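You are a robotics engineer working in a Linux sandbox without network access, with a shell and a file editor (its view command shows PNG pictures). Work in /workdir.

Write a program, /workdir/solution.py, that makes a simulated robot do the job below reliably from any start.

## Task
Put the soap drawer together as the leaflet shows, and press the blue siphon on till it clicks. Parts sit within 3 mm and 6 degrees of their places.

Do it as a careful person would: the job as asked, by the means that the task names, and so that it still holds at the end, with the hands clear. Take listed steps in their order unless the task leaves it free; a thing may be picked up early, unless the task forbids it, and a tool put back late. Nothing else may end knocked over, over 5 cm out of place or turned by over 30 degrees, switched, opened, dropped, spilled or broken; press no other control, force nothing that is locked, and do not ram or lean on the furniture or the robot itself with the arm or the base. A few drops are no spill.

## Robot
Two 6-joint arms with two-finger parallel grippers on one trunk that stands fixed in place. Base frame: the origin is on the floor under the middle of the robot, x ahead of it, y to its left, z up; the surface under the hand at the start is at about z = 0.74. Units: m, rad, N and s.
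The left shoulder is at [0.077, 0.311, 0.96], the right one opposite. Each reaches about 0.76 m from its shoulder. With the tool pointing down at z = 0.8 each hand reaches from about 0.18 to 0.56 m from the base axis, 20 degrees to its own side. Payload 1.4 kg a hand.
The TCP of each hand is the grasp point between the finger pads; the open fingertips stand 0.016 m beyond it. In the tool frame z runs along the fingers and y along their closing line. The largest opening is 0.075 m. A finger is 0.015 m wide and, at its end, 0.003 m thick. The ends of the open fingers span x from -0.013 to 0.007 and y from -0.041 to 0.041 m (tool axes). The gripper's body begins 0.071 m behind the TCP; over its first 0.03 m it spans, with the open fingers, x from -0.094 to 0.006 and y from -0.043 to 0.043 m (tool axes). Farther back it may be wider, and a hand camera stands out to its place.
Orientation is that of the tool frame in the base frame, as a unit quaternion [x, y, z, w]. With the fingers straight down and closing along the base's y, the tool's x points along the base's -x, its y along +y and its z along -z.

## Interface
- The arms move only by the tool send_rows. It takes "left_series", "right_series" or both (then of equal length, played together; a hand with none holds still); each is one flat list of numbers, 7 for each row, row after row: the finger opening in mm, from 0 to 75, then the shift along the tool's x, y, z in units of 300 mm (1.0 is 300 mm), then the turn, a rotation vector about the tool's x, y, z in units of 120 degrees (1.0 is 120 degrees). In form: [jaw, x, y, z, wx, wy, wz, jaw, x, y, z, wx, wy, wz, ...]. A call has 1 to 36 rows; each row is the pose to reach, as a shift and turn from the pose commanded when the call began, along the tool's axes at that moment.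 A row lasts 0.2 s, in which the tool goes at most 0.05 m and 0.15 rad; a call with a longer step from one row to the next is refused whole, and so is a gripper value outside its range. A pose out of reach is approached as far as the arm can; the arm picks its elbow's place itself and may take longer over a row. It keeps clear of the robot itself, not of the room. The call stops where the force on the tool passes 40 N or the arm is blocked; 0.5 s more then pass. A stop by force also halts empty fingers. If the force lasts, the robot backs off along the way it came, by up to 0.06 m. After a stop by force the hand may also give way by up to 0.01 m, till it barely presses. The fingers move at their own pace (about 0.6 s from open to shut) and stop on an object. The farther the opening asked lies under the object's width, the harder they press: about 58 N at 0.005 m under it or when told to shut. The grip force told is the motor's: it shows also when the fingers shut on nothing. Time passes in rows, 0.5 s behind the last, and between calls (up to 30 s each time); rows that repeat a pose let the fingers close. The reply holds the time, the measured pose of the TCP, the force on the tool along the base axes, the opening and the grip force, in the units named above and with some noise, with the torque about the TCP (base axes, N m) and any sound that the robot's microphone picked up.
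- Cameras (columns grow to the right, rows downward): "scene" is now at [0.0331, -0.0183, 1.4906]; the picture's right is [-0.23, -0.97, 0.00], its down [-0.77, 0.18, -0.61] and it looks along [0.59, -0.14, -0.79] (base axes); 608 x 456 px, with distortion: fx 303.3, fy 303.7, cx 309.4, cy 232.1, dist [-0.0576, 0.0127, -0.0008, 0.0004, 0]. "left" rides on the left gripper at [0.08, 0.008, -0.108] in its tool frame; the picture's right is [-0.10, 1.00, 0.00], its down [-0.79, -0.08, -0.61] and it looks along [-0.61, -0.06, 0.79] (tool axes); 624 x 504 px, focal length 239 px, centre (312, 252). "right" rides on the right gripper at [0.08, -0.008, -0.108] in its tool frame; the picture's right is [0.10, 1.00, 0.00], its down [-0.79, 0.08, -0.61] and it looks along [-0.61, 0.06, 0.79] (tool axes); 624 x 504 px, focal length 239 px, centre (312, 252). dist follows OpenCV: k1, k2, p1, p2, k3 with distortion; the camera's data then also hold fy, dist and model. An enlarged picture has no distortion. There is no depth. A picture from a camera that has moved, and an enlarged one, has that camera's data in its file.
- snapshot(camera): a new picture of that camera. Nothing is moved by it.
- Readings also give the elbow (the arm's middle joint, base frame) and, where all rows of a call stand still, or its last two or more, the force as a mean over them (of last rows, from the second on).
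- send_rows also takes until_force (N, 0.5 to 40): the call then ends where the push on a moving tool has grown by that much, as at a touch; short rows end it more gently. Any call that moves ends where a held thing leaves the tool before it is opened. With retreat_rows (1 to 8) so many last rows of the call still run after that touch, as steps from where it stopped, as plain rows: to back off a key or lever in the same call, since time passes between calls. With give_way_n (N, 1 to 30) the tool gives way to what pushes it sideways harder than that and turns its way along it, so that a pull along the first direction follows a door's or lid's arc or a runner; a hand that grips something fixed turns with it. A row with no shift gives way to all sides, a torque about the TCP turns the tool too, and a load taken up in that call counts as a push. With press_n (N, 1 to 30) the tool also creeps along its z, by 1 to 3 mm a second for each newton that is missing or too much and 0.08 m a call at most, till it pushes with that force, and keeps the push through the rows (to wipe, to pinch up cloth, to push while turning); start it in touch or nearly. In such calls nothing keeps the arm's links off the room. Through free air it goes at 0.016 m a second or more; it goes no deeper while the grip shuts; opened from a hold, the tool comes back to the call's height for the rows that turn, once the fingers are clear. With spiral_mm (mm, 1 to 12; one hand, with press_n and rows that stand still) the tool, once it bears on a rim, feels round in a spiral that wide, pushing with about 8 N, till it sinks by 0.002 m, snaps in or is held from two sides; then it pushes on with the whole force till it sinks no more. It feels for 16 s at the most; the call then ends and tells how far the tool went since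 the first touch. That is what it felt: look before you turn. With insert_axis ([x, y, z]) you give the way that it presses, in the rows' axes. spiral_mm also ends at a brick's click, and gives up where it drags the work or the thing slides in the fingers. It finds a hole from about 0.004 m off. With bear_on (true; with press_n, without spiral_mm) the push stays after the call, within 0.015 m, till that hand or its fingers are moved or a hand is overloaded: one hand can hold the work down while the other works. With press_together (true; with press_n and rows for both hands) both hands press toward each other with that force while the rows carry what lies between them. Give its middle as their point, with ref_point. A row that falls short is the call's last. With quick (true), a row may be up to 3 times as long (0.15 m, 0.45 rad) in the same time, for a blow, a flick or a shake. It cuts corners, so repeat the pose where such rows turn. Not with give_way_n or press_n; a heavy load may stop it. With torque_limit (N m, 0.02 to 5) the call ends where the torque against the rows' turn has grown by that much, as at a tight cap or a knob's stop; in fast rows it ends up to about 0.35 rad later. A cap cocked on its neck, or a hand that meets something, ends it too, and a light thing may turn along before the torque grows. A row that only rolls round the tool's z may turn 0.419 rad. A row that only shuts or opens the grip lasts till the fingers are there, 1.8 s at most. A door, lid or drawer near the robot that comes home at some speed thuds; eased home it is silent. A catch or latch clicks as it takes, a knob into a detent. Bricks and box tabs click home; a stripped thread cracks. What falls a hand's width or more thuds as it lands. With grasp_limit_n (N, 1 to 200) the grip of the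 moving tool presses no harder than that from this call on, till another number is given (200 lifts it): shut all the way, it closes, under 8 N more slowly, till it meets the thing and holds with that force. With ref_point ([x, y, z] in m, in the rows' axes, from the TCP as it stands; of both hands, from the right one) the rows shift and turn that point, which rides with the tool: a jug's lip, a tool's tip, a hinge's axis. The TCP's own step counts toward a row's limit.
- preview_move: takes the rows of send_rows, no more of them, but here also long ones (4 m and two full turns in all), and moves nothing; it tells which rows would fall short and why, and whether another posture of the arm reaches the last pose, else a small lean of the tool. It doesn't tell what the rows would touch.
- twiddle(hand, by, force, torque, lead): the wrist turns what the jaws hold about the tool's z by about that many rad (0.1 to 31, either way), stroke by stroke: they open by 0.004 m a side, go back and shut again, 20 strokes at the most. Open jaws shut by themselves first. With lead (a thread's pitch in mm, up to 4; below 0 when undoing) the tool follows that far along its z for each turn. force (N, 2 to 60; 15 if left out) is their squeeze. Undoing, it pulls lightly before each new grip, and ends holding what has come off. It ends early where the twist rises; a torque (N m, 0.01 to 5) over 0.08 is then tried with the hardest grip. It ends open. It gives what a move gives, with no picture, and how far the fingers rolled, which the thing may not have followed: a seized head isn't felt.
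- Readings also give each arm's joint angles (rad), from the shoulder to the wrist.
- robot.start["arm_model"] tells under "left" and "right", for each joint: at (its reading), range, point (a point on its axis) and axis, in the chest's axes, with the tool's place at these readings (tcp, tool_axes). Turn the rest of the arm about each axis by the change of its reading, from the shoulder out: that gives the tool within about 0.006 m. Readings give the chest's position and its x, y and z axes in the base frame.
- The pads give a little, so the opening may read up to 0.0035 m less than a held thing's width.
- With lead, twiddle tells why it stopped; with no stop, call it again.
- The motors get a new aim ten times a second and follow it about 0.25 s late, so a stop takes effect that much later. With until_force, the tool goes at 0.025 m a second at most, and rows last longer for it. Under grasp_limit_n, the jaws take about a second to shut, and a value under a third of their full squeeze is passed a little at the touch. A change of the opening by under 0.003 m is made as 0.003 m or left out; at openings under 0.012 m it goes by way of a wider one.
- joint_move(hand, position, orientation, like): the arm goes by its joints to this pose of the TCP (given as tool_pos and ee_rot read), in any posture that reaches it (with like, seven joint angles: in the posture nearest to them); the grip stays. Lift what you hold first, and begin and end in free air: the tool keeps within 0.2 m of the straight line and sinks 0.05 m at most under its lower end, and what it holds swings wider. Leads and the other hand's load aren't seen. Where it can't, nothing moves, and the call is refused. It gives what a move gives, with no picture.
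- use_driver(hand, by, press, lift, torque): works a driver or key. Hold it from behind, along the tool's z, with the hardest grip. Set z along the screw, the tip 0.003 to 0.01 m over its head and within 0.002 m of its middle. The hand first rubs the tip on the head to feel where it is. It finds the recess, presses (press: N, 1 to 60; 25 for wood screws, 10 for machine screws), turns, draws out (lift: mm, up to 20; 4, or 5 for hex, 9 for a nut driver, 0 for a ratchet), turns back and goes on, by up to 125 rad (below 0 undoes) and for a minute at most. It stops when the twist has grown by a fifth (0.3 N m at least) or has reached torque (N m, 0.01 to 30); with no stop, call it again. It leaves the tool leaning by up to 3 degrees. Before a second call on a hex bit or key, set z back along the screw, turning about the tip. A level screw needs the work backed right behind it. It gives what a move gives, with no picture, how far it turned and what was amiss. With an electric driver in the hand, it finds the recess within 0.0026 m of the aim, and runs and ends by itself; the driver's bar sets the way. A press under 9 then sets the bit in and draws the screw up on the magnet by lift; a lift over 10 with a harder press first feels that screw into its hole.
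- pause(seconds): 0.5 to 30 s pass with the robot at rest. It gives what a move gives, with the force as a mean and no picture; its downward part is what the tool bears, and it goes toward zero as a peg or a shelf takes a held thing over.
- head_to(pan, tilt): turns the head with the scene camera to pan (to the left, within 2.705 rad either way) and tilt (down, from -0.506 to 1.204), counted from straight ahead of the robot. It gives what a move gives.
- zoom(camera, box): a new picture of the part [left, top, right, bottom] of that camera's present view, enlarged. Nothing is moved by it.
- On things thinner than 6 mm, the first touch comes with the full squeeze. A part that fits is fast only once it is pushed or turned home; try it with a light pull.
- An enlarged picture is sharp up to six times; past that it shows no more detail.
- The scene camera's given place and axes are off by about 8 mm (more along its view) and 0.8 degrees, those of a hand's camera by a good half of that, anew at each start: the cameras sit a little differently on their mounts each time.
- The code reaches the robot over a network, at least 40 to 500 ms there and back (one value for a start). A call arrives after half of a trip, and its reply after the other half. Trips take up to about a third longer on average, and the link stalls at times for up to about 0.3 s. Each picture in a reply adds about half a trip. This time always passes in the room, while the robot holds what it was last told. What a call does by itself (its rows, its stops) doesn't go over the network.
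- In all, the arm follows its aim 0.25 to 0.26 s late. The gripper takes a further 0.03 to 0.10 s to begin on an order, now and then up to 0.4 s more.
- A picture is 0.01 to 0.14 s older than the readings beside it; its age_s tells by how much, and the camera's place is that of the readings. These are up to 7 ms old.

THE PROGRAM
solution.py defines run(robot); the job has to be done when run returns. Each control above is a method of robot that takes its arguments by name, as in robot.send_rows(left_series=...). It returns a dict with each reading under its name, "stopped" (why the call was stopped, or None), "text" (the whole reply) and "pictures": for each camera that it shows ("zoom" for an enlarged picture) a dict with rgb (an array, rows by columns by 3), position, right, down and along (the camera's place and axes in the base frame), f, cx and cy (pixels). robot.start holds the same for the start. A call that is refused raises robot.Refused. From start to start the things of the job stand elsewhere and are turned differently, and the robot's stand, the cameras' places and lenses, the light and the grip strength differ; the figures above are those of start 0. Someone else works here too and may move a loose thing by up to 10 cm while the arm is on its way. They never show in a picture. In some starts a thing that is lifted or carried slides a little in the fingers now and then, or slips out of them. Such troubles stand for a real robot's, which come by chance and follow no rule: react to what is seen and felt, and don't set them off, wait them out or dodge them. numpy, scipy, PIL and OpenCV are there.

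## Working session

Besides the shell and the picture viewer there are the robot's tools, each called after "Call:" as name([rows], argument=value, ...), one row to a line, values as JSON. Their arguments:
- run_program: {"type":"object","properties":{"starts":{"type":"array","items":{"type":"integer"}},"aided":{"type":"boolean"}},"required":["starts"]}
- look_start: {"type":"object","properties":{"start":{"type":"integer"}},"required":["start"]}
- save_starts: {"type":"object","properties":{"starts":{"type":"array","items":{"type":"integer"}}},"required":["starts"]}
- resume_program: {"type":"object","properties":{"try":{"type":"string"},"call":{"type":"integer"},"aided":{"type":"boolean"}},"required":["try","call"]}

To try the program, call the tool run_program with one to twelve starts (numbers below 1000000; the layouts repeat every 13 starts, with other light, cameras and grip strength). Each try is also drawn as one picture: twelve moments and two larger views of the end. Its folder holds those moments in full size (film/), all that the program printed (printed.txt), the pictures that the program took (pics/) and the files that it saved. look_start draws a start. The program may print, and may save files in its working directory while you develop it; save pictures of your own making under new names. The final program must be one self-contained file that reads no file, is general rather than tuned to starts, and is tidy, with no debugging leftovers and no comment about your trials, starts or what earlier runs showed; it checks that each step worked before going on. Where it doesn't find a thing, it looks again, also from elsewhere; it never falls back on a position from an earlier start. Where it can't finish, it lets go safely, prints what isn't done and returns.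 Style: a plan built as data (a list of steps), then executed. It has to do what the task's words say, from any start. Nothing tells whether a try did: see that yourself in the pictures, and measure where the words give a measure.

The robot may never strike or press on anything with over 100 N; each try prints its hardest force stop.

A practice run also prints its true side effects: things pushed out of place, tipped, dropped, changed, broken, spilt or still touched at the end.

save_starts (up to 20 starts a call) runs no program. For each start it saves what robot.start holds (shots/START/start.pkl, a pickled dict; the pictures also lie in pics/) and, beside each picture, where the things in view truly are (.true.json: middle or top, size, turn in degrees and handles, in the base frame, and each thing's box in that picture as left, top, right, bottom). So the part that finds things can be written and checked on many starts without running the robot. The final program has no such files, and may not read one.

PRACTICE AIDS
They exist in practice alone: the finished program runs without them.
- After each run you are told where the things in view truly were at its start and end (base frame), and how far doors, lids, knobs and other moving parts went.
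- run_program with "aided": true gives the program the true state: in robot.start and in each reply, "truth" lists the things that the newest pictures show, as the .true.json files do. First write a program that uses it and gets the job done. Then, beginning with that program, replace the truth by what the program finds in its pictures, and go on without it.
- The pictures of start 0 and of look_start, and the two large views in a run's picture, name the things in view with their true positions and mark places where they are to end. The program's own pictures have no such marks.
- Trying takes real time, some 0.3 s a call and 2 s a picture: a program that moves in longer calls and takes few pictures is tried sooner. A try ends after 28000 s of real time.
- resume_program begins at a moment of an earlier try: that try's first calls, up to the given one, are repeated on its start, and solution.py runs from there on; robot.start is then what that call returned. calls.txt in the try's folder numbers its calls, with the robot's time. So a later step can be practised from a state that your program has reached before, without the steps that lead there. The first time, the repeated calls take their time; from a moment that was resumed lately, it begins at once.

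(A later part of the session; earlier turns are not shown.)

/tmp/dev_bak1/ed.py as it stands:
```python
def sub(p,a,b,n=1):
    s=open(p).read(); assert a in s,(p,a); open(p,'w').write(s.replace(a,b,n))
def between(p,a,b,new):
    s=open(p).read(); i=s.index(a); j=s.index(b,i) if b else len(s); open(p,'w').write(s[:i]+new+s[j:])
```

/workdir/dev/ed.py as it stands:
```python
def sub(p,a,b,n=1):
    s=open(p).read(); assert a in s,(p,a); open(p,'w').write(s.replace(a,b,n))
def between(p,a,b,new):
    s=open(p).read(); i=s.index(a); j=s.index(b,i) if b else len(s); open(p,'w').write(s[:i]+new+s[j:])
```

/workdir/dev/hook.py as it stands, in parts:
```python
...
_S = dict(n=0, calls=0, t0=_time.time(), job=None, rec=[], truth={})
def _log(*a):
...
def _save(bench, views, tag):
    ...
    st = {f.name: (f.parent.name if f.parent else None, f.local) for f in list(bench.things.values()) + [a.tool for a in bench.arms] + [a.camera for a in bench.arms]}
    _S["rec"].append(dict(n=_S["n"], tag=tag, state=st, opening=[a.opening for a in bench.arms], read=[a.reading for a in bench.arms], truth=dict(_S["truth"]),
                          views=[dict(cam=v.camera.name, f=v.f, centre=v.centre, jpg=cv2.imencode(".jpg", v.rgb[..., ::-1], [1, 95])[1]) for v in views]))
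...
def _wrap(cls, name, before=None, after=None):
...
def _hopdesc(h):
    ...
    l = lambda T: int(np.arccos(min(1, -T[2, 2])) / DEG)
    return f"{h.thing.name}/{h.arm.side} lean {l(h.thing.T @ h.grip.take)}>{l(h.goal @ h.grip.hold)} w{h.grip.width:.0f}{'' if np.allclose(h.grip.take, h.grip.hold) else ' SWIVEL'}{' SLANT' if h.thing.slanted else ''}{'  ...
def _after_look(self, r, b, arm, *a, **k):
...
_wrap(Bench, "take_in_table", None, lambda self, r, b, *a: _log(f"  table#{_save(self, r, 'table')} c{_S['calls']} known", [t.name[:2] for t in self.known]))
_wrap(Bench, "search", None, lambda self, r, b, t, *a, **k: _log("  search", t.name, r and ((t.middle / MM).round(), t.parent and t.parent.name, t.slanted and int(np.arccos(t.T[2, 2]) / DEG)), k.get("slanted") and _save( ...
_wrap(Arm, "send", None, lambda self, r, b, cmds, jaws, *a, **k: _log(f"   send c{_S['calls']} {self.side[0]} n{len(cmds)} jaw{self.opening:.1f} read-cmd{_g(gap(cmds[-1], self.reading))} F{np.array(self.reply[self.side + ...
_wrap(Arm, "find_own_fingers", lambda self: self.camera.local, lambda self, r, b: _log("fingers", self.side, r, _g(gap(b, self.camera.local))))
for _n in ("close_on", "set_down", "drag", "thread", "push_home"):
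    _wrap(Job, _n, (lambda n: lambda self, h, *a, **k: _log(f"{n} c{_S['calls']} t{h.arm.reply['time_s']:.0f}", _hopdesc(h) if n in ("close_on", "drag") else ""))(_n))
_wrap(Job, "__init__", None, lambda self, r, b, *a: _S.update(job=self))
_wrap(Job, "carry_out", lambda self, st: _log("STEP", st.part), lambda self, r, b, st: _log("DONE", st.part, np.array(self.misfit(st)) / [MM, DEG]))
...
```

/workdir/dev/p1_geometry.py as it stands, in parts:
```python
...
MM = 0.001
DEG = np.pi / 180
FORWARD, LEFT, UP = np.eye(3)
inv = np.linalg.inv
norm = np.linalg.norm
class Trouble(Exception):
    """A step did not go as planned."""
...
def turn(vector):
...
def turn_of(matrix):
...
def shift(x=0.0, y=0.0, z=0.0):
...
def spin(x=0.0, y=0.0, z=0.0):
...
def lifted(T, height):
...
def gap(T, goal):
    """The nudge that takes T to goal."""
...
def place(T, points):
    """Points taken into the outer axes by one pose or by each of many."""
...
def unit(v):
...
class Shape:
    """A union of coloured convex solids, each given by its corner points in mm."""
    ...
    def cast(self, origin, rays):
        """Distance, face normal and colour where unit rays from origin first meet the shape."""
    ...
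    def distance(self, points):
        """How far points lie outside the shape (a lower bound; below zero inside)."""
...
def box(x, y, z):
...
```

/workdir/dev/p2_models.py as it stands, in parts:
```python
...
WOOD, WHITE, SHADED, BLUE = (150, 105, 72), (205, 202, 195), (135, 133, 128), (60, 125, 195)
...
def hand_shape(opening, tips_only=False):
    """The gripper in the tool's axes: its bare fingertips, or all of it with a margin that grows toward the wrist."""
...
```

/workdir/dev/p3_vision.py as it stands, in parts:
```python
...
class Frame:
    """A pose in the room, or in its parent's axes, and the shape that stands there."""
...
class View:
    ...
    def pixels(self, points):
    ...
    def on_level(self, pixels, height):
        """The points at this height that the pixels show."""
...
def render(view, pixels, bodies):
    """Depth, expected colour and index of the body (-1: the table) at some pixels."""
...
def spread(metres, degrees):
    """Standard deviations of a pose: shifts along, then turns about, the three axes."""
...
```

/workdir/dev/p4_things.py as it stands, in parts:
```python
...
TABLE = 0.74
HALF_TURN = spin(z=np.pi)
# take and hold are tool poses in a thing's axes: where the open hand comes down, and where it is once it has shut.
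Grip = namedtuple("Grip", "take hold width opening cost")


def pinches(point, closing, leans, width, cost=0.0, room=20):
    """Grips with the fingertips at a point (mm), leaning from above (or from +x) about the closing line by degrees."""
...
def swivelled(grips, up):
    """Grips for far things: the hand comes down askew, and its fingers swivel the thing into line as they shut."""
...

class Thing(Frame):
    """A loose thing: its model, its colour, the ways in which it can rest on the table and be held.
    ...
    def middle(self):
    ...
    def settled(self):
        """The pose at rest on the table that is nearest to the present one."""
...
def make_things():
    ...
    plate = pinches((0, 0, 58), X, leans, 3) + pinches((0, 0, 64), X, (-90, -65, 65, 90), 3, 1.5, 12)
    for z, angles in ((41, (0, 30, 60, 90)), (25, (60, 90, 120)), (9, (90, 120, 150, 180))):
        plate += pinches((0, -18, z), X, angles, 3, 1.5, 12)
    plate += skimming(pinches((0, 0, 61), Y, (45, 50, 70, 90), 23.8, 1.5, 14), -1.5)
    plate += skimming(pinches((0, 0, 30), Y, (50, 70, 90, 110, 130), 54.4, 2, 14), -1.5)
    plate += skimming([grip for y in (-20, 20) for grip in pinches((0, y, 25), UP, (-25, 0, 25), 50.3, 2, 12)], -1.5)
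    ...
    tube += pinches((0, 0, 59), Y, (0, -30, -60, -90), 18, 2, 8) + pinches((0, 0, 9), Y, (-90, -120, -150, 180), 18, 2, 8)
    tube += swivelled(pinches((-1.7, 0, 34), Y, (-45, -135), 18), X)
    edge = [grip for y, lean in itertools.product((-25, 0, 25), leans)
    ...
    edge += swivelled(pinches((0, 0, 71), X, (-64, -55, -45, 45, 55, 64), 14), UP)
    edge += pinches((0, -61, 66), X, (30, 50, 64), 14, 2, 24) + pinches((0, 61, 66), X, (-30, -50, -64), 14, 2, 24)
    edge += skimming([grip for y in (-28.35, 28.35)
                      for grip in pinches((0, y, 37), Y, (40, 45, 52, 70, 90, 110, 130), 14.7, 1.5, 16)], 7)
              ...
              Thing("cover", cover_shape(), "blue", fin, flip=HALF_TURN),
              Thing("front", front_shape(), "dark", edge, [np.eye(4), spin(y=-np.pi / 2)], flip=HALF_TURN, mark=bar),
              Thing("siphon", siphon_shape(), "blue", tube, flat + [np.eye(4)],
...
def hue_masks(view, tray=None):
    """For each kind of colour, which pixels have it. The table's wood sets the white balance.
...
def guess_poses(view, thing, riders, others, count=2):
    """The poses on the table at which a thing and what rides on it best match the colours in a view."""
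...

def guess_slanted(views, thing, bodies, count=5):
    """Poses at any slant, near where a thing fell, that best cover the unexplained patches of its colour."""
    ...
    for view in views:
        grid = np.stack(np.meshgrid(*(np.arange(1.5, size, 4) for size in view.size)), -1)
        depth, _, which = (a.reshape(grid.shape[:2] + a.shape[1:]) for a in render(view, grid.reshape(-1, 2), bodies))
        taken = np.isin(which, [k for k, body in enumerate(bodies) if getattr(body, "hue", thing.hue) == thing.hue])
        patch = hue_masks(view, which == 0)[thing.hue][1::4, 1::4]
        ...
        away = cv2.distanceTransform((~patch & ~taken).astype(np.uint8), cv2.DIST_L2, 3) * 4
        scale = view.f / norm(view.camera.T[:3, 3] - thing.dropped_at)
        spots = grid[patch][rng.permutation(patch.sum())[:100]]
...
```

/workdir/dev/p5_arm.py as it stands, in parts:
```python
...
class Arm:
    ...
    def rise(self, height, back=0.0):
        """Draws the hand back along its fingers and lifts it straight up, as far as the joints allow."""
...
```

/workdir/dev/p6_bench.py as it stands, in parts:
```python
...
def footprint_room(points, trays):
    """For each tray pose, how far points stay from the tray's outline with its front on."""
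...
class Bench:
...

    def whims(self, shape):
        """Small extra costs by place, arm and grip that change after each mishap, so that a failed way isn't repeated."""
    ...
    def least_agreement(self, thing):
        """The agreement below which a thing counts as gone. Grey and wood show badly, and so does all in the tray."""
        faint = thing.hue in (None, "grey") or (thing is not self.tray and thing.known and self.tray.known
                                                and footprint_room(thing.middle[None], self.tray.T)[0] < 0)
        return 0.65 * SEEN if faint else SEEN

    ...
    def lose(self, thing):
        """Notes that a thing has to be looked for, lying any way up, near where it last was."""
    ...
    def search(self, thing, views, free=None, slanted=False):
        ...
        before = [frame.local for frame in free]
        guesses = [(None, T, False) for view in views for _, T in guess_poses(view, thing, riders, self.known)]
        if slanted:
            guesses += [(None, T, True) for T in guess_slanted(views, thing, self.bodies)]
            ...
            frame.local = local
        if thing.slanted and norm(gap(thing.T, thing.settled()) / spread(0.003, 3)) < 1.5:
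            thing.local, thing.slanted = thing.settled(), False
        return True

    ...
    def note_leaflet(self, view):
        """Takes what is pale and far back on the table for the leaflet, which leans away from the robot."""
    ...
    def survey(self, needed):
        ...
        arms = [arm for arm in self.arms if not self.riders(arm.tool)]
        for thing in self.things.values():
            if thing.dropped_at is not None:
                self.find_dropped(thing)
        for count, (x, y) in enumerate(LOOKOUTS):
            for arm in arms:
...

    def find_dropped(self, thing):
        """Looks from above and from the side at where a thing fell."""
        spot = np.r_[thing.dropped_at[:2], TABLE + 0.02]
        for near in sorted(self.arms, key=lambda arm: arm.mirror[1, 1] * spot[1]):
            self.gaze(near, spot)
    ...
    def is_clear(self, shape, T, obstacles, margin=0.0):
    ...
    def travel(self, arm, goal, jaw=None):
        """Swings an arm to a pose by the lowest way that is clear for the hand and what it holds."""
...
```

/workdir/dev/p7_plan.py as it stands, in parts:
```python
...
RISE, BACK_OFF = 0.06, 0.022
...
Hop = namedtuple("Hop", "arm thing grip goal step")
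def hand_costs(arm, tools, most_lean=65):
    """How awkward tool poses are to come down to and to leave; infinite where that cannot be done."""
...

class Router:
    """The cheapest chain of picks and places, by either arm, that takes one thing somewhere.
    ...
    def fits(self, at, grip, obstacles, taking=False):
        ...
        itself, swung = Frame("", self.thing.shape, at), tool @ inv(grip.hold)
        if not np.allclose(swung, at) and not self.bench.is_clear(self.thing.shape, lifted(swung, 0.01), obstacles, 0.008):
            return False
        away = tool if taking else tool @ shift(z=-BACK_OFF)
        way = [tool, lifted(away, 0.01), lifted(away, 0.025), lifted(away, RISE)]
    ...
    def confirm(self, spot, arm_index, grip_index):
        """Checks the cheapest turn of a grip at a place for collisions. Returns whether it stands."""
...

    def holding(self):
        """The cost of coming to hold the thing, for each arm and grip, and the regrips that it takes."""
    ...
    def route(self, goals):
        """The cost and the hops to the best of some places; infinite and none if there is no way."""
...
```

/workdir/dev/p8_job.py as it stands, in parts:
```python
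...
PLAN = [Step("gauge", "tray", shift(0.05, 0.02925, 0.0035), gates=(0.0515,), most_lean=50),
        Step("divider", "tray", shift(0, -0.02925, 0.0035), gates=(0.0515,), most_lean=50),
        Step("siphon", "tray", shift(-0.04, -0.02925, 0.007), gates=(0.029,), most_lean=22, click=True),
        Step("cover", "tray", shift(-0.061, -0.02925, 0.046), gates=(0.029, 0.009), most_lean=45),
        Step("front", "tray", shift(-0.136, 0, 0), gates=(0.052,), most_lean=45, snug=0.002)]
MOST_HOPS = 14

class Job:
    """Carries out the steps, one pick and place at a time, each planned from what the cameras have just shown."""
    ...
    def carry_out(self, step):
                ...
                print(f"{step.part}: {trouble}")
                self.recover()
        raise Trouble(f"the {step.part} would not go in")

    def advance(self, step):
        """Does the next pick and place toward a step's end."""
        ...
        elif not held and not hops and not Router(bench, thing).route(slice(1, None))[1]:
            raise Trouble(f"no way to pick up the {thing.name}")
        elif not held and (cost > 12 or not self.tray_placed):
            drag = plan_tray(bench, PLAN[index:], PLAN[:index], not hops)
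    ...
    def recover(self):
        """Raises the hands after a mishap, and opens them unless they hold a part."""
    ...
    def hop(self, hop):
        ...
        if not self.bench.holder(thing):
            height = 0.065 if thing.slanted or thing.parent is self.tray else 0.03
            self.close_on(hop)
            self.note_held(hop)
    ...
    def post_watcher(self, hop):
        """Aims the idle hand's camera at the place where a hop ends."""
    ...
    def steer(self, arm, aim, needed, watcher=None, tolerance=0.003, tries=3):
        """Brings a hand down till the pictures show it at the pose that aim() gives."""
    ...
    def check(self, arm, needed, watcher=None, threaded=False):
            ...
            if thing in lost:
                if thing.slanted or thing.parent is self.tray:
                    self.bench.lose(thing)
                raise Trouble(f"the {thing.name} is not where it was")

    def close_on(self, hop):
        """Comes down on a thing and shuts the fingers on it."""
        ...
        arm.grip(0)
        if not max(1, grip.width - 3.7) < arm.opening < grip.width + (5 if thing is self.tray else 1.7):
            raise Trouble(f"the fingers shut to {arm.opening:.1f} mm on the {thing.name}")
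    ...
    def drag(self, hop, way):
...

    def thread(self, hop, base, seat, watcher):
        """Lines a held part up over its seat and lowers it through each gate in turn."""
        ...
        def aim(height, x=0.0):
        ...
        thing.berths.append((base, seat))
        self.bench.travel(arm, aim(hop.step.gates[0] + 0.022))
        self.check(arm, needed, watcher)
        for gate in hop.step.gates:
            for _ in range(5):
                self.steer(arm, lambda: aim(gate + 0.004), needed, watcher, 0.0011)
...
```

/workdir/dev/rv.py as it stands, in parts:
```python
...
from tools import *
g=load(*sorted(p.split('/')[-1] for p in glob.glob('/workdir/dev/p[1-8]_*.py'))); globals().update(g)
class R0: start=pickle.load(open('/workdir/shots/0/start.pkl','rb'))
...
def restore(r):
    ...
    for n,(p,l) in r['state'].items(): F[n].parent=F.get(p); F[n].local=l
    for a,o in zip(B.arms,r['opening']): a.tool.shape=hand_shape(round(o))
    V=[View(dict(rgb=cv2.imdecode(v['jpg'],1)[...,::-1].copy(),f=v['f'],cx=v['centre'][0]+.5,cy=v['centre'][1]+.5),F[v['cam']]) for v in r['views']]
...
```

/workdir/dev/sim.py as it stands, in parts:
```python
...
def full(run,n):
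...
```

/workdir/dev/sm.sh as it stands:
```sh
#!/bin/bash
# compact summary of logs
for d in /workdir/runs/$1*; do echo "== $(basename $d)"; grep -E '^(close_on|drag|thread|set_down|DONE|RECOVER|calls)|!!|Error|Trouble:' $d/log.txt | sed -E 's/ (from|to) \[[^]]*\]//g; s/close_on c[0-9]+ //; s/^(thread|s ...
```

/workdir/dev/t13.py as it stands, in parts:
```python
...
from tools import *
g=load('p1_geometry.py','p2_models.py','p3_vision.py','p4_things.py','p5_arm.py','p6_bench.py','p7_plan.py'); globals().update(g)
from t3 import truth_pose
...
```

```bash
cd /workdir/dev; cat > /tmp/e.py <<'E'
import sys; sys.path.insert(0,'/workdir/dev')
from ed import *
sub('p4_things.py','''def guess_slanted(views, thing, bodies, count=5):''','''def stray_patches(view, hue, bodies):
    """On a coarse grid of pixels: the grid, the depth, where a hue is unexplained, and where known bodies explain it."""
    grid = np.stack(np.meshgrid(*(np.arange(1.5, size, 4) for size in view.size)), -1)
    depth, _, which = (a.reshape(grid.shape[:2] + a.shape[1:]) for a in render(view, grid.reshape(-1, 2), bodies))
    taken = np.isin(which, [k for k, body in enumerate(bodies) if getattr(body, "hue", hue) == hue])
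    patch = hue_masks(view, which == 0)[hue][1::4, 1::4]
    patch &= cv2.dilate(taken.astype(np.uint8), np.ones((3, 3))) == 0
    return grid, depth, cv2.morphologyEx(patch.astype(np.uint8), cv2.MORPH_OPEN, np.ones((2, 2))) > 0, taken


def stray_spots(views, hue, bodies, count=2):
    """Places just over the table at which all views show a hue that nothing known explains."""
    spots = box(np.arange(0.18, 0.8, 0.008), np.arange(-0.52, 0.52, 0.008), TABLE + np.array([0.004, 0.025, 0.05]))
    shares = []
    for view in views:
        patch = cv2.blur(stray_patches(view, hue, bodies)[2].astype(np.float32), (5, 5))
        shares.append(cv2.remap(patch, (view.pixels(spots).reshape(-1, 3, 2) / 4).astype(np.float32), None, cv2.INTER_LINEAR))
    score, best = np.min(shares, 0).ravel() + 0.1 * np.max(shares, 0).ravel(), []
    while len(best) < count and score.max() > 0.08:
        best.append(spots[score.argmax()])
        score[norm(spots - best[-1], axis=1) < 0.12] = 0
    return best


def guess_slanted(views, thing, bodies, count=5):''')
between('p4_things.py','''        grid = np.stack(np.meshgrid(*(np.arange(1.5, size, 4) for size in view.size)), -1)
        depth, _, which = (a.reshape(grid.shape[:2] + a.shape[1:]) for a in render(view, grid.reshape(-1, 2), bodies))
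        taken = np.isin(which, [k for k, body in enumerate(bodies) if getattr(body, "hue", thing.hue)''','''        scale = view.f / norm(''','''        grid, depth, patch, taken = stray_patches(view, thing.hue, bodies)
        patch &= norm((view.on_level(grid, TABLE + 0.03) - thing.dropped_at)[..., :2], axis=2) < 0.16
        away = cv2.distanceTransform((~patch & ~taken).astype(np.uint8), cv2.DIST_L2, 3).clip(0, 1000) * 4
''')
E
python /tmp/e.py; cat > t27.py <<'E'
from sim import *
for run,ns in (('025_start102',(34,35,36,37,38)),('/workdir/runs/025_start11',(32,33,34,35))):
  R=records(run)
  for n in ns:
    if R[n]['tag']!='table': continue
    B,V=restore(R[n])
    for v in V: B.note_leaflet(v)
    t=time.time(); print(run[-9:],n,len(V),{h:[(s*1000).round().tolist() for s in stray_spots(V,h,B.bodies+[B.mount]+([B.leaflet] if B.leaflet else []))] for h in('green','grey','blue','dark')},round(time.time()-t,1))
E
python t27.py
```

```text
_start102 34 2 {'green': [[716.0, -136.0, 765.0]], 'grey': [[180.0, -64.0, 790.0], [180.0, 56.0, 790.0]], 'blue': [], 'dark': [[508.0, -240.0, 790.0], [180.0, -176.0, 790.0]]} 1.3
_start102 35 2 {'green': [[716.0, -136.0, 765.0]], 'grey': [[180.0, -48.0, 790.0], [180.0, 72.0, 790.0]], 'blue': [], 'dark': [[508.0, -240.0, 790.0], [180.0, -136.0, 790.0]]} 1.1
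_start102 36 2 {'green': [[700.0, -128.0, 765.0]], 'grey': [[348.0, 104.0, 765.0], [348.0, -16.0, 765.0]], 'blue': [], 'dark': [[508.0, -240.0, 790.0]]} 1.2
_start102 37 2 {'green': [], 'grey': [[348.0, 104.0, 765.0], [356.0, -24.0, 744.0]], 'blue': [], 'dark': [[500.0, -232.0, 790.0], [556.0, -336.0, 744.0]]} 1.2
_start102 38 2 {'green': [], 'grey': [[180.0, -496.0, 790.0], [180.0, -376.0, 790.0]], 'blue': [], 'dark': [[180.0, -496.0, 790.0], [180.0, -376.0, 790.0]]} 1.2
5_start11 32 2 {'green': [[708.0, -216.0, 765.0]], 'grey': [[180.0, -48.0, 790.0], [348.0, 112.0, 744.0]], 'blue': [], 'dark': [[508.0, -240.0, 790.0], [180.0, -264.0, 790.0]]} 1.1
5_start11 33 2 {'green': [[708.0, -224.0, 765.0]], 'grey': [[180.0, -80.0, 765.0], [180.0, 40.0, 790.0]], 'blue': [], 'dark': [[508.0, -248.0, 790.0]]} 1.1
5_start11 34 2 {'green': [[708.0, -208.0, 765.0]], 'grey': [[348.0, 112.0, 744.0], [348.0, -8.0, 744.0]], 'blue': [], 'dark': [[508.0, -240.0, 790.0], [556.0, -344.0, 744.0]]} 1.2
5_start11 35 2 {'green': [[684.0, -224.0, 790.0]], 'grey': [[348.0, 96.0, 765.0], [356.0, -24.0, 744.0]], 'blue': [], 'dark': [[508.0, -240.0, 790.0], [548.0, -344.0, 744.0]]} 1.2
```

```bash
cd /workdir/dev; cat > /tmp/e.py <<'E'
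import sys; sys.path.insert(0,'/workdir/dev')
from ed import *
sub('p4_things.py','''    taken = np.isin(which, [k for k, body in enumerate(bodies) if getattr(body, "hue", hue) == hue])
''','''    akin = ("grey", "dark") if hue in ("grey", "dark") else (hue,)
    taken = np.isin(which, [k for k, body in enumerate(bodies) if getattr(body, "hue", hue) in akin])
''')
sub('p4_things.py','np.arange(0.18, 0.8, 0.008), np.arange(-0.52, 0.52, 0.008)','np.arange(0.24, 0.8, 0.008), np.arange(-0.48, 0.48, 0.008)')
E
python /tmp/e.py; python t27.py
```

```text
_start102 34 2 {'green': [[712.0, -136.0, 765.0]], 'grey': [], 'blue': [], 'dark': []} 1.2
_start102 35 2 {'green': [[720.0, -136.0, 765.0]], 'grey': [], 'blue': [], 'dark': []} 1.2
_start102 36 2 {'green': [[696.0, -128.0, 765.0]], 'grey': [], 'blue': [], 'dark': []} 1.3
_start102 37 2 {'green': [], 'grey': [], 'blue': [], 'dark': []} 1.2
_start102 38 2 {'green': [], 'grey': [], 'blue': [], 'dark': []} 1.3
5_start11 32 2 {'green': [[704.0, -216.0, 765.0]], 'grey': [], 'blue': [], 'dark': []} 1.1
5_start11 33 2 {'green': [[704.0, -224.0, 765.0]], 'grey': [], 'blue': [], 'dark': []} 1.2
5_start11 34 2 {'green': [[704.0, -208.0, 765.0]], 'grey': [], 'blue': [], 'dark': []} 1.2
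5_start11 35 2 {'green': [[720.0, -192.0, 744.0]], 'grey': [], 'blue': [], 'dark': []} 1.2
```

```bash
cd /workdir/dev; cat > /tmp/e.py <<'E'
import sys; sys.path.insert(0,'/workdir/dev')
from ed import *
p='p4_things.py'
sub(p,'''Grip = namedtuple("Grip", "take hold width opening cost")
''','''# slide: how far the hand goes on, level, between the two.
Grip = namedtuple("Grip", "take hold width opening cost slide", defaults=(0.0,))
''')
sub(p,'''class Thing(Frame):''','''def scooping(grips, floor, slide=0.03):
    """Grips for a thing that lies with -x up over a floor (mm): one fingertip slides in under its overhanging edge."""
    def tilted(grip):
        ahead, corners = grip.hold[:3, 2], hand_shape(75).corners
        T = spin(*np.cross(ahead, FORWARD) * 26 * DEG) @ grip.hold
        tip = max(place(T, corners[corners[:, 2] > 0]), key=lambda point: point[0])
        move = ahead * ((place(grip.hold, (0, 0, 0.0135 - slide)) - tip) @ ahead)
        move[0] = (floor - 0.2) * MM - tip[0]
        return grip._replace(take=shift(*move) @ T, opening=75, cost=3, slide=slide)

    return [tilted(grip) for grip in grips]


class Thing(Frame):''')
sub(p,'''    for z, angles in ((41, (0, 30, 60, 90)), (25, (60, 90, 120)), (9, (90, 120, 150, 180))):
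        plate += pinches((0, -18, z), X, angles, 3, 1.5, 12)
''','''    for z, angles in ((41, (0, 30, 60, 90)), (25, (60, 90, 120)), (9, (90, 120, 150, 180))):
        plate += pinches((0, -18, z), X, angles, 3, 1.5, 12)
    plate += pinches((0, 0, 9), X, (160, 180, 200), 3, 1.5, 12) + pinches((0, 0, 66), Y, (0, 25), 23.8, 1.5, 10)
''')
sub(p,'''    tube += swivelled(''','''    tube += pinches((0.5, 0, 34), UP, (-15, 0, 15), 68, 4)
    tube += swivelled(''')
sub(p,'''    edge += pinches((0, -61, 66), X, (30, 50, 64), 14, 2, 24) + pinches((0, 61, 66), X, (-30, -50, -64), 14, 2, 24)
''','''    ends = pinches((0, -61, 66), X, (30, 50, 64), 14, 2, 24) + pinches((0, 61, 66), X, (-30, -50, -64), 14, 2, 24)
    edge += ends + scooping(ends + pinches((0, 0, 68), X, (-30, -15, 0, 15, 30), 14), 14.8)
''')
sub(p,'''edge, [np.eye(4), spin(y=-np.pi / 2)], flip=HALF_TURN, mark=bar),''','''edge, [np.eye(4), inv(flat[0])] + flat, flip=HALF_TURN, mark=bar),''')

p='p6_bench.py'
sub(p,'''    def whims(self, shape):''','''    def in_tray(self, point):
        return self.tray.known and footprint_room(point[None], self.tray.T)[0] < 0

    def on_floor(self, thing, T):
        """A pose at rest on the table, raised on to the tray's floor if it is there."""
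        return lifted(T, 0.003 * (thing is not self.tray and self.in_tray(place(T, thing.shape.middle))))

    def whims(self, shape):''')
sub(p,'''        faint = thing.hue in (None, "grey") or (thing is not self.tray and thing.known and self.tray.known
                                                and footprint_room(thing.middle[None], self.tray.T)[0] < 0)
''','''        faint = thing.hue in (None, "grey") or (thing is not self.tray and thing.known and self.in_tray(thing.middle))
''')
sub(p,'''        guesses = [(None, T, False) for view in views for _, T in guess_poses(view, thing, riders, self.known)]
''','''        guesses = [(None, self.on_floor(thing, T), False)
                   for view in views for _, T in guess_poses(view, thing, riders, self.known)]
''')
sub(p,'''        if thing.slanted and norm(gap(thing.T, thing.settled()) / spread(0.003, 3)) < 1.5:
            thing.local, thing.slanted = thing.settled(), False
''','''        at_rest = self.on_floor(thing, thing.settled())
        if thing.slanted and norm(gap(thing.T, at_rest) / spread(0.003, 3)) < 1.5:
            thing.local, thing.slanted = at_rest, False
''')
sub(p,'''        for thing in self.things.values():
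            if thing.dropped_at is not None:
                self.find_dropped(thing)
''','''        for thing in self.things.values():
            if thing.dropped_at is not None:
                self.find_dropped(thing, thing.dropped_at)
''')
sub(p,'''                    for view in views:
                        self.note_leaflet(view)
                return
''','''                    for view in views:
                        self.note_leaflet(view)
                return
            if count % 2 and len(views) == 2 and self.tray.known:
                self.find_strays(views)
''')
sub(p,'''    def find_dropped(self, thing):
        """Looks from above and from the side at where a thing fell."""
        spot = np.r_[thing.dropped_at[:2], TABLE + 0.02]
''','''    def find_strays(self, views):
        """Takes a closer look wherever the views show the colour of a missing thing."""
        bodies = self.obstacles(None) + [arm.tool for arm in self.arms]
        missing = [thing for thing in self.things.values() if thing.hue and thing.parent is None and not thing.known]
        for thing, spot in [(thing, spot) for thing in missing for spot in stray_spots(views, thing.hue, bodies)]:
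            if not thing.known:
                self.find_dropped(thing, spot)

    def find_dropped(self, thing, spot):
        """Looks from above and from the side at where a thing may have fallen."""
        thing.dropped_at = spot = np.r_[spot[:2], TABLE + 0.02]
''')

p='p7_plan.py'
sub(p,'''        if not np.allclose(swung, at) and not self.bench.is_clear(self.thing.shape, lifted(swung, 0.01), obstacles, 0.008):
            return False
''','''        if taking and grip.slide:
            if not self.bench.is_clear(hand, slid_in(tool, grip), obstacles):
                return False
        elif not np.allclose(swung, at) and not self.bench.is_clear(self.thing.shape, lifted(swung, 0.01), obstacles, 0.008):
            return False
''')
sub(p,'''class Router:''','''def slid_in(tool, grip):
    return shift(*grip.slide * unit(tool[:2, 2])) @ tool


class Router:''')
sub(p,'''    def holding(self):''','''    def can_take(self):
        """Whether either hand can come down on the thing where it is."""
        while np.isfinite(self.cost[0].min()):
            a, _, g = np.unravel_index(self.cost[0].argmin(), self.cost[0].shape)
            if self.confirm(0, a, g):
                return True
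        return False

    def holding(self):''')
open(p,'a').write('''

def plan_rake(bench, thing):
    """A stroke of the shut fingertips on top of a thing that cannot be gripped, to slide it to where it can; or None."""
    start, obstacles, hand = thing.T, bench.obstacles(thing), hand_shape(0)
    yaws = turn_of(bench.tray.T[:3, :3])[2] + np.arange(0, 360, 30) * DEG
    rng, strokes = np.random.default_rng(bench.mishaps), []
    for yaw in yaws:
        fitting = 0
        for length in np.arange(0.005, 0.1, 0.005):
            goal = shift(length * np.cos(yaw), length * np.sin(yaw)) @ start
            if not bench.is_clear(thing.shape, lifted(goal, 0.002), obstacles, -0.0014) or goal[0, 3] < 0.26:
                break
            thing.local = goal
            fitting = fitting + 1 if Router(bench, thing, spots=False).can_take() else 0
            hopeless = 3 + 10 * norm(thing.middle[:2] - [0.4, 0]) - 20 * min(length, 0.04) + rng.random()
            strokes.append((10 * length - 0.4 * fitting if fitting else hopeless, goal))
            if fitting == 3:
                break
    thing.local = start

    tools = []
    for offset in [0 * UP] + [0.015 * turn(yaw * UP) @ FORWARD for yaw in yaws[::3]]:
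        above = thing.middle + offset + 0.1 * UP
        depth = thing.shape.cast(place(inv(start), above), -start[2:3, :3])[0][0]
        tools += [shift(*above - (depth - 0.004) * UP) @ spin(z=yaw) @ spin(y=np.pi - lean * DEG) @ spin(z=roll) @ shift(z=-0.0164)
                  for yaw, lean, roll in itertools.product(yaws, (0, 15, 30, 45, 60), np.arange(4) * np.pi / 2)
                  if np.isfinite(depth) and (lean or not roll)]
    tools = np.reshape(tools, (-1, 4, 4))
    for _, goal in sorted(strokes, key=lambda stroke: stroke[0])[:30]:
        ends = goal @ inv(start) @ tools
        costs = np.array([hand_costs(arm, tools) + hand_costs(arm, ends) for arm in bench.arms])
        costs += 60 * norm(place(tools, (0, 0, 0.0164))[:, :2] - thing.middle[:2], axis=1)
        for a, k in zip(*np.unravel_index(np.argsort(costs, None)[:np.isfinite(costs).sum()], costs.shape)):
            way = [tools[k], *between(tools[k], ends[k], 0.01), lifted(tools[k], 0.03), lifted(ends[k], 0.03)]
            if all(bench.is_clear(hand, T, obstacles) for T in way) and bench.is_clear(hand, tools[k], [thing]):
                touch = inv(start) @ tools[k]
                return Hop(bench.arms[a], thing, Grip(touch, touch, 0, 0, 0), goal, None)
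    return None
''')

p='p8_job.py'
sub(p,'''            raise Trouble(f"no way to pick up the {thing.name}")
''','''            return self.rake(thing)
''')
sub(p,'''            height = 0.065 if thing.slanted or thing.parent is self.tray else 0.03
''','''            height = 0.065 if thing.slanted or self.bench.in_tray(thing.middle) else 0.03
''')
sub(p,'''                if thing.slanted or thing.parent is self.tray:
''','''                if thing.slanted or (thing is not self.tray and self.bench.in_tray(thing.middle)):
''')
between(p,'''    def close_on(self, hop):''','''        if not max(1, grip.width - 3.7)''','''    def come_down(self, hop):
        arm, thing, grip = hop[:3]
        self.bench.travel(arm, lifted(thing.T @ grip.take, RISE), grip.opening)
        self.check(arm, [thing])
        self.steer(arm, lambda: lifted(thing.T @ grip.take, 0.03), [thing])
        self.steer(arm, lambda: thing.T @ grip.take, [thing], tolerance=0.002)

    def close_on(self, hop):
        """Comes down on a thing and shuts the fingers on it."""
        arm, thing, grip = hop[:3]
        self.come_down(hop)
        take = thing.T @ grip.take
        if grip.slide or np.ptp(thing.corners[:, 2]) < 0.006:
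            arm.move(lifted(take, -0.004), touching=True, pace=0.003)
        if grip.slide:
            arm.move(lifted(slid_in(take, grip), -0.003), touching=True, pace=0.004)
            arm.move(lifted(slid_in(take, grip), 0.009), jaw=grip.width, touching=True, pace=0.0015)
        arm.grip(0)
''')
sub(p,'''    def thread(self, hop, base, seat, watcher):''','''    def rake(self, thing):
        """Presses the shut fingertips lightly on a thing and draws it along."""
        hop = plan_rake(self.bench, thing)
        if hop is None:
            raise Trouble(f"no way to pick up the {thing.name}")
        self.post_watcher(hop)
        self.come_down(hop)
        hop.arm.move(lifted(thing.T @ hop.grip.take, -0.011), touching=True, pace=0.003)
        hop.arm.move(lifted(hop.goal @ hop.grip.take, -0.011), touching=True, pace=0.005)
        thing.local = hop.goal
        self.bench.lose(thing)
        hop.arm.rise(RISE)

    def thread(self, hop, base, seat, watcher):''')
E
python /tmp/e.py; cat > t28.py <<'E'
from sim import *
def test(B,name):
    th=B.things[name]; st=[s for s in PLAN if s.part==name][0]; t=time.time()
    c,h=Router(B,th,st).route([-1])
    if h: return f'{c:.1f} '+' | '.join(desc(x)+(' SCOOP' if x.grip.slide else '') for x in h)
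    h=plan_rake(B,th); return ('rake '+desc(h)+f' by {(gap(th.T,h.goal)[:3]/MM).round()}' if h else 'STUCK')+f' {time.time()-t:.0f}s'
if __name__=='__main__':
  B,V=full('026',128); f=B.things['front']; print(f.known, f.known and (f.slanted,f.T))
  B,V=full('026',129); f=B.things['front']; print(f.T); f.local=f.settled(); print(f.T,B.tray.T[:3,3]); print(test(B,'front'))
  R=records('024_start3'); 
  for n in R:
    if R[n]['tag']=='drop': print('drop',n)
E
python t28.py
```

```text
True (False, array([[-0.0132, -0.5618,  0.8271,  0.5197],
       [ 0.003 ,  0.8272,  0.5619,  0.0947],
       [-0.9999,  0.0099, -0.0092,  0.7552],
       [ 0.    ,  0.    ,  0.    ,  1.    ]]))
[[-0.0136 -0.5635  0.826   0.5198]
 [ 0.005   0.826   0.5636  0.0946]
 [-0.9999  0.0118 -0.0084  0.7551]
 [ 0.      0.      0.      1.    ]]
[[ 0.     -0.5636  0.826   0.5197]
 [ 0.      0.826   0.5636  0.0946]
 [-1.      0.      0.      0.7548]
 [ 0.      0.      0.      1.    ]] [0.4046 0.0021 0.74  ]
15.0 front/left lean 64>64 w14 to [457. 223. 740.] SCOOP | front/left lean 89>0 w14 to [419. 225. 740.] | front/left lean 89>30 w14 to [536.  38. 740.]
drop 9
```

```bash
cd /workdir/dev; cat > /tmp/e.py <<'E'
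import sys; sys.path.insert(0,'/workdir/dev')
from ed import *
sub('p7_plan.py','''            if not self.bench.is_clear(hand, slid_in(tool, grip), obstacles):
''','''            on_table = place(tool, hand.corners)[:, 2].min() < TABLE + 0.002
            if not (on_table and self.bench.is_clear(hand, slid_in(tool, grip), obstacles)):
''')
E
python /tmp/e.py; cat > t29.py <<'E'
from t28 import *
import collections
B,V=full('026',129); rng=np.random.default_rng(1); tray=B.tray
B.leaflet=Frame('leaflet',Shape([(np.vstack([box((790,860),(-300,300),[740]),box((860,930),(-300,300),[1000])]),WHITE)]),np.eye(4))
def short(B,name):
    th=B.things[name]; st=[s for s in PLAN if s.part==name][0]; t=time.time()
    c,h=Router(B,th,st).route([-1])
    if h: return f'{len(h)}hops'
    if Router(B,th).route(slice(1,None))[1]: return 'aside'
    h=plan_rake(B,th)
    if not h: return f'STUCK({time.time()-t:.0f}s)'
    old=th.local; th.local=h.goal; ok=bool(Router(B,th).route(slice(1,None))[1]); th.local=old
    return f'rake{norm(gap(th.T,h.goal)[:3])/MM:.0f}{"ok" if ok else "?"}({time.time()-t:.0f}s)'
def sample(name,rest,xs,ys,n,inside=False):
    th=B.things[name]; keep=th.parent,th.local; out=[]
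    while len(out)<n:
        c=shift(*-place(rest,th.shape.middle)[:2])@rest
        if inside: T=tray.T@shift(rng.uniform(*xs),rng.uniform(*ys),.003-TABLE)@spin(z=rng.choice([0,np.pi])+rng.normal(0,inside))@c
        else: T=shift(rng.uniform(*xs),rng.uniform(*ys))@spin(z=rng.uniform(0,6.3))@c
        th.parent=None; th.local=T
        if not B.is_clear(th.shape,lifted(T,.001),B.obstacles(th),-.0003) or (not inside and B.in_tray(th.middle)): continue
        out.append((f'{place(inv(tray.T),th.middle)[:2]/MM}'.replace(' ','_') if 0 else '')+short(B,name))
        if inside: out[-1]=str((place(inv(tray.T),th.middle)[:2]/MM).round().astype(int).tolist()).replace(' ','')+out[-1]
    th.parent,th.local=keep; print(name,' '.join(out),flush=True)
if __name__=='__main__':
    sample('front',B.things['front'].rests[2],(.35,.62),(-.2,.25),16)
    for n in('front','cover','siphon','divider'): B.things[n].parent=B.things[n].local=None
    ga=B.things['gauge']; side=spin(x=np.pi/2); side=lifted(side,TABLE-place(side,ga.shape.corners)[:,2].min())
    sample('gauge',side,(.6,.74),(-.25,.25),10)
    sample('gauge',ga.rests[0],(.6,.74),(-.25,.25),10)
    sample('gauge',ga.rests[0],(-.11,.11),(-.03,.03),10,.003)
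    sample('siphon',B.things['siphon'].rests[0]@spin(z=.3),(-.11,.11),(-.05,.05),12,.2)
E
timeout 570 python t29.py
```

```text
front 2hops 2hops rake65ok(3s) 2hops 2hops 1hops 2hops rake15ok(3s) 2hops 2hops 1hops 2hops 2hops 2hops 2hops rake45ok(2s)
gauge aside aside aside rake25ok(1s) rake55ok(1s) rake55?(1s) rake35?(1s) aside 1hops aside
gauge 3hops rake40ok(1s) 3hops 3hops 2hops rake70?(1s) rake50ok(1s) rake60ok(1s) 3hops rake45ok(1s)
gauge [59,2]3hops [-59,20]rake25ok(1s) [-66,29]3hops [-47,15]3hops [-64,24]rake10ok(1s) [23,18]rake10ok(1s) [8,-3]rake25ok(1s) [97,-29]rake15ok(1s) [-19,-2]rake10ok(1s) [-7,-24]rake5ok(1s)
siphon [74,-44]3hops [26,-25]rake40ok(12s) [54,-37]rake10ok(9s) [9,-29]rake15ok(8s) [-49,41]rake50?(11s) [-13,13]3hops [39,-30]rake30ok(12s) [-47,45]3hops [-49,21]rake45ok(8s) [78,-28]rake20ok(13s) [-75,26]rake40ok(10s) [-74,22]rake10ok(8s)
```

```bash
cd /workdir/dev; cat > /tmp/e.py <<'E'
import sys; sys.path.insert(0,'/workdir/dev')
from ed import *
between('p7_plan.py','def plan_rake(',None,'''def free_strokes(bench, thing, yaws):
    """Poses to which a thing could slide, first those at which it can be gripped, then those nearer the robot."""
    def overlaps(T):
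        return sum((body.shape.distance(place(inv(body.T) @ T, core)) < 0).sum() for body in obstacles)

    start, shape, obstacles = thing.T, thing.shape, bench.obstacles(thing)
    core = np.clip(shape.dots, np.minimum(shape.low + 0.002, shape.middle), np.maximum(shape.high - 0.002, shape.middle))
    rng, at_first, strokes = np.random.default_rng(bench.mishaps), overlaps(start), []
    for yaw in yaws:
        fitting, ahead = 0, turn(yaw * UP) @ FORWARD
        for length in np.arange(0.005, 0.1, 0.005):
            thing.local = shift(*length * ahead) @ start
            if fitting == 3 or max(overlaps(shift(*-back * ahead) @ thing.T) for back in (0, 0.0025)) > at_first:
                break
            fitting = fitting + 1 if Router(bench, thing, spots=False).can_take() else 0
            blindly = 3 + 10 * norm(thing.middle[:2] - [0.4, 0]) - 20 * min(length, 0.04) + rng.random()
            strokes.append((10 * length - 0.4 * fitting if fitting else blindly, thing.local))
    thing.local = start
    return [goal for _, goal in sorted(strokes, key=lambda stroke: stroke[0]) if goal[0, 3] > 0.26]


def plan_rake(bench, thing):
    """A stroke of the shut fingertips on top of a thing that cannot be gripped, to slide it to where it can; or None."""
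    start, obstacles, hand = thing.T, bench.obstacles(thing), hand_shape(0)
    yaws = turn_of(bench.tray.T[:3, :3])[2] + np.arange(0, 360, 30) * DEG
    tilts = [spin(z=yaw) @ spin(y=np.pi - lean * DEG) @ spin(z=roll * DEG) @ shift(z=-0.0164)
             for yaw, lean, roll in itertools.product(yaws, (0, 15, 30, 45, 60), (0, 90, 180, 270)) if lean or not roll]
    tools = []
    for offset in [0 * UP] + [0.015 * turn(yaw * UP) @ FORWARD for yaw in yaws[::3]]:
        above = thing.middle + offset + 0.1 * UP
        depth = thing.shape.cast(place(inv(start), above), -start[2:3, :3])[0][0]
        tools += [shift(*above - (depth - 0.004) * UP) @ tilt for tilt in tilts if np.isfinite(depth)]
    tools = np.reshape(tools, (-1, 4, 4))
    off_middle = norm(place(tools, (0, 0, 0.0164))[:, :2] - thing.middle[:2], axis=1)
    first = np.array([hand_costs(arm, tools) for arm in bench.arms]) + 60 * off_middle
    for k in np.flatnonzero(np.isfinite(first).any(0)):
        if not all(bench.is_clear(hand, lifted(tools[k], height), obstacles + [thing]) for height in (0, 0.03)):
            first[:, k] = np.inf
    for goal in free_strokes(bench, thing, yaws)[:30]:
        ends = goal @ inv(start) @ tools
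        costs = first + [hand_costs(arm, ends) for arm in bench.arms]
        for a, k in zip(*np.unravel_index(np.argsort(costs, None)[:np.isfinite(costs).sum()], costs.shape)):
            if all(bench.is_clear(hand, T, obstacles) for T in between(tools[k], ends[k], 0.01) + [lifted(ends[k], 0.03)]):
                touch = inv(start) @ tools[k]
                return Hop(bench.arms[a], thing, Grip(touch, touch, 0, 0, 0), goal, None)
    return None
''')
sub('t29.py',"or (not inside and B.in_tray(th.middle))","or (not inside and B.in_tray(th.middle)) or (inside and np.ptp(np.sign(place(inv(tray.T),th.corners)[:,1]-.0015*np.sign(place(inv(tray.T),th.middle)[1])))>0)")
sub('t29.py',"    sample('front'","    #sample('front'")
sub('t29.py',"(-.11,.11),(-.03,.03),10,.003)","(-.11,.11),(.029,.0295),8,.003); sample('gauge',ga.rests[0],(-.11,.11),(-.0295,-.029),6,.003)")
E
python /tmp/e.py; timeout 570 python t29.py
```

```text
gauge aside STUCK(1s) rake85?(1s) 1hops rake15?(1s) aside 1hops rake40ok(1s) rake95?(1s) rake30ok(1s)
gauge 2hops rake50ok(1s) rake60ok(1s) 3hops rake60ok(1s) rake95ok(1s) 3hops rake75ok(1s) 3hops 3hops
gauge [-50,29]3hops [74,29]3hops [-4,29]rake45ok(1s) [20,29]rake40ok(1s) [72,29]3hops [-56,29]3hops [-27,29]3hops [-23,29]3hops
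gauge [50,-29]rake30ok(1s) [58,-29]rake20?(1s) [-27,-29]3hops [19,-29]3hops [-65,-29]3hops [-41,-29]3hops
siphon [1,29]rake20ok(8s) [6,-35]rake5ok(9s) [5,-19]rake10ok(9s) [-31,14]rake15ok(8s) [-30,26]rake20ok(8s) [22,-21]rake10ok(9s) [-75,45]3hops [2,-36]rake10ok(9s) [100,30]rake15?(11s) [-35,37]rake35?(11s) [56,-43]3hops [74,-44]3hops
```

```bash
cd /workdir/dev; cat > /tmp/e.py <<'E'
import sys; sys.path.insert(0,'/workdir/dev')
from ed import *
sub('p7_plan.py','(0, 15, 30, 45, 60), (0, 90, 180, 270))','range(0, 90, 15), range(0, 360, 90))')
sub('p7_plan.py','hand_costs(arm, tools) for arm in bench.arms]) + 60','hand_costs(arm, tools, 76) for arm in bench.arms]) + 60')
sub('p7_plan.py','[hand_costs(arm, ends) for','[hand_costs(arm, ends, 76) for')
p='p8_job.py'
sub(p,'MOST_HOPS = 14','MOST_HOPS, MOST_MISHAPS = 25, 10')
sub(p,'''                self.recover()
        raise''','''                self.recover()
                if self.bench.mishaps >= MOST_MISHAPS:
                    break
        raise''')
sub(p,'''        self.bench.travel(arm, aim(hop.step.gates[0] + 0.022))
''','''        self.bench.travel(arm, aim(hop.step.gates[0] + 0.022))
        if norm(gap(watcher.tool.T, watcher.home)[:3]) < 0.03:
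            self.post_watcher(hop)
''')
sub('hook.py','''for _n in ("close_on", "set_down", "drag", "thread", "push_home"):
    _wrap(Job, _n, (lambda n: lambda self, h, *a, **k: _log(f"{n} c{_S['calls']} t{h.arm.reply['time_s']:.0f}", _hopdesc(h) if n in ("close_on", "drag") else ""))(_n))
''','''for _n in ("come_down", "set_down", "drag", "thread", "push_home"):
    _wrap(Job, _n, (lambda n: lambda self, h, *a, **k: _log(f"{n.replace('come_down', 'close_on')} c{_S['calls']} t{h.arm.reply['time_s']:.0f}", _hopdesc(h) if n in ("come_down",) else ""))(_n))
''')
sub('hook.py',"""{'' if np.allclose(h.grip.take, h.grip.hold) else ' SWIVEL'}""","""{'' if np.allclose(h.grip.take, h.grip.hold) else ' SCOOP' if h.grip.slide else ' SWIVEL'}{' RAKE' if not h.grip.width else ''}""")
sub('hook.py','''_wrap(Bench, "search", None, lambda self, r, b, t, *a, **k: _log("  search", t.name, r and ((t.middle / MM).round(), t.parent and t.parent.name, t.slanted and int(np.arccos(t.T[2, 2]) / DEG)), k.get("slanted") and _save(self, a[0], "drop") or ""))''',
'''def _where(bench, t):
    s = f"{(t.middle / MM).round().astype(int).tolist()} up{np.round(t.T[2, :3], 1).tolist()}{' on ' + t.parent.name if t.parent else ''}{' slant' if t.slanted else ''}"
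    if t is not bench.tray and bench.in_tray(t.middle): s += f" INTRAY{(place(inv(bench.tray.T), t.middle)[:2] / MM).round().astype(int).tolist()}"
    return s.replace(", ", ",")
_wrap(Bench, "search", None, lambda self, r, b, t, *a, **k: _log("FOUND" if k.get("slanted") else "  search", t.name, r and _where(self, t), k.get("slanted") and "#%d" % _save(self, a[0], "drop") or ""))''')
sub('hook.py','''_S["rec"].append(dict(n=_S["n"], tag=tag, state=st,''','''_S["rec"].append(dict(n=_S["n"], tag=tag, state=st, flags={t.name: (t.slanted, t.seated, t.dropped_at, t.evidence) for t in bench.things.values()},''')
sub('rv.py','''    for a,o in zip(B.arms,r['opening']): a.tool''','''    for n,f in r.get('flags',{}).items(): F[n].slanted,F[n].seated,F[n].dropped_at,F[n].evidence=f
    for a,o in zip(B.arms,r['opening']): a.tool''')
open('drops.py','w').write('''

# ======== practice only: let each part fall once during a carry, and go on after a failed step
_rng = np.random.default_rng()
_fell = set()
_DROP = dict(gauge=.8, divider=.8, siphon=.3, cover=.6, front=.7)
_swing, _send = Arm.swing, Arm.send
def _swing2(self, path, jaw=None):
    held = _S["job"].bench.riders(self.tool) if _S["job"] else []
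    self._drop = bool(held) and held[0].name not in _fell and len(path) > 1 and _rng.random() < _DROP[held[0].name]
    if self._drop: _fell.add(held[0].name)
    return _swing(self, path, jaw)
def _send2(self, commands, jaws, *a, **k):
    if getattr(self, "_drop", False):
        self._drop = False
        n = int(_rng.integers(min(2, len(commands) - 1), len(commands)))
        commands = (list(commands) + [commands[-1]] * 3)[:n + 3]
        _send(self, commands, [0] * n + [self.opening + 6] * 3)
        _log("   !! forced drop row", n)
        self.grip(0)
        raise Trouble("it slipped")
    return _send(self, commands, jaws, *a, **k)
Arm.swing, Arm.send = _swing2, _send2
_carry = Job.carry_out
def _carry2(self, step):
    try: _carry(self, step)
    except Trouble as e:
        _log("FAILED", step.part, e); self.bench.things[step.part].hue = self.bench.things[step.part].hue
        if step.part == "siphon": PLAN.remove(next(s for s in PLAN if s.part == "cover"))
Job.carry_out = _carry2
MOST_MISHAPS = 5
import builtins as _b
print = lambda *a: None
''')
open('build.sh','w').write('''#!/bin/bash
cd /workdir/dev; cat p1_*.py p2_*.py p3_*.py p4_*.py p5_*.py p6_*.py p7_*.py p8_*.py > ../solution.py
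[ "$1" = final ] || cat hook.py >> ../solution.py
[ "$1" = drops ] && cat drops.py >> ../solution.py
python -m py_compile ../solution.py && wc -l ../solution.py
''')
open('sm.sh','w').write('''#!/bin/bash
# compact summary of logs
for d in /workdir/runs/$1*; do echo "== $(basename $d)"; grep -E '^(close_on|drag|FOUND|FAILED|DONE|RECOVER|calls)|!!|Error|Trouble:' $d/log.txt | grep -v -e 'heard: snap' -e 'RECOVER it slipped' | sed -E 's/ (from|to) \\[[^]]*\\]//g; s/close_on c[0-9]+ t[0-9]+ //; s/^drag.*/drag/; s/^DONE (..).*/OK-\\1/; s/ lean /:/; s/stopped in row [0-9]+ //; s/ +/ /g; s/.*forced drop.*/DROP/; s/.*left the tool.*/SLIP/; s/\\/(l|r)(eft|ight)/\\/\\1/; s/^FOUND [a-z]+/@/; s/RECOVER (the )?/R:/; s/-0\\.0/0/g; s/0\\.0/0/g' | cut -c1-110 | uniq -c | sed -E 's/^ +1 //; s/^ +([0-9]+) /\\1x /' | tr '\\n' ';'; echo; done
''')
E
python /tmp/e.py; ./build.sh drops
```

```text
2107 ../solution.py
```

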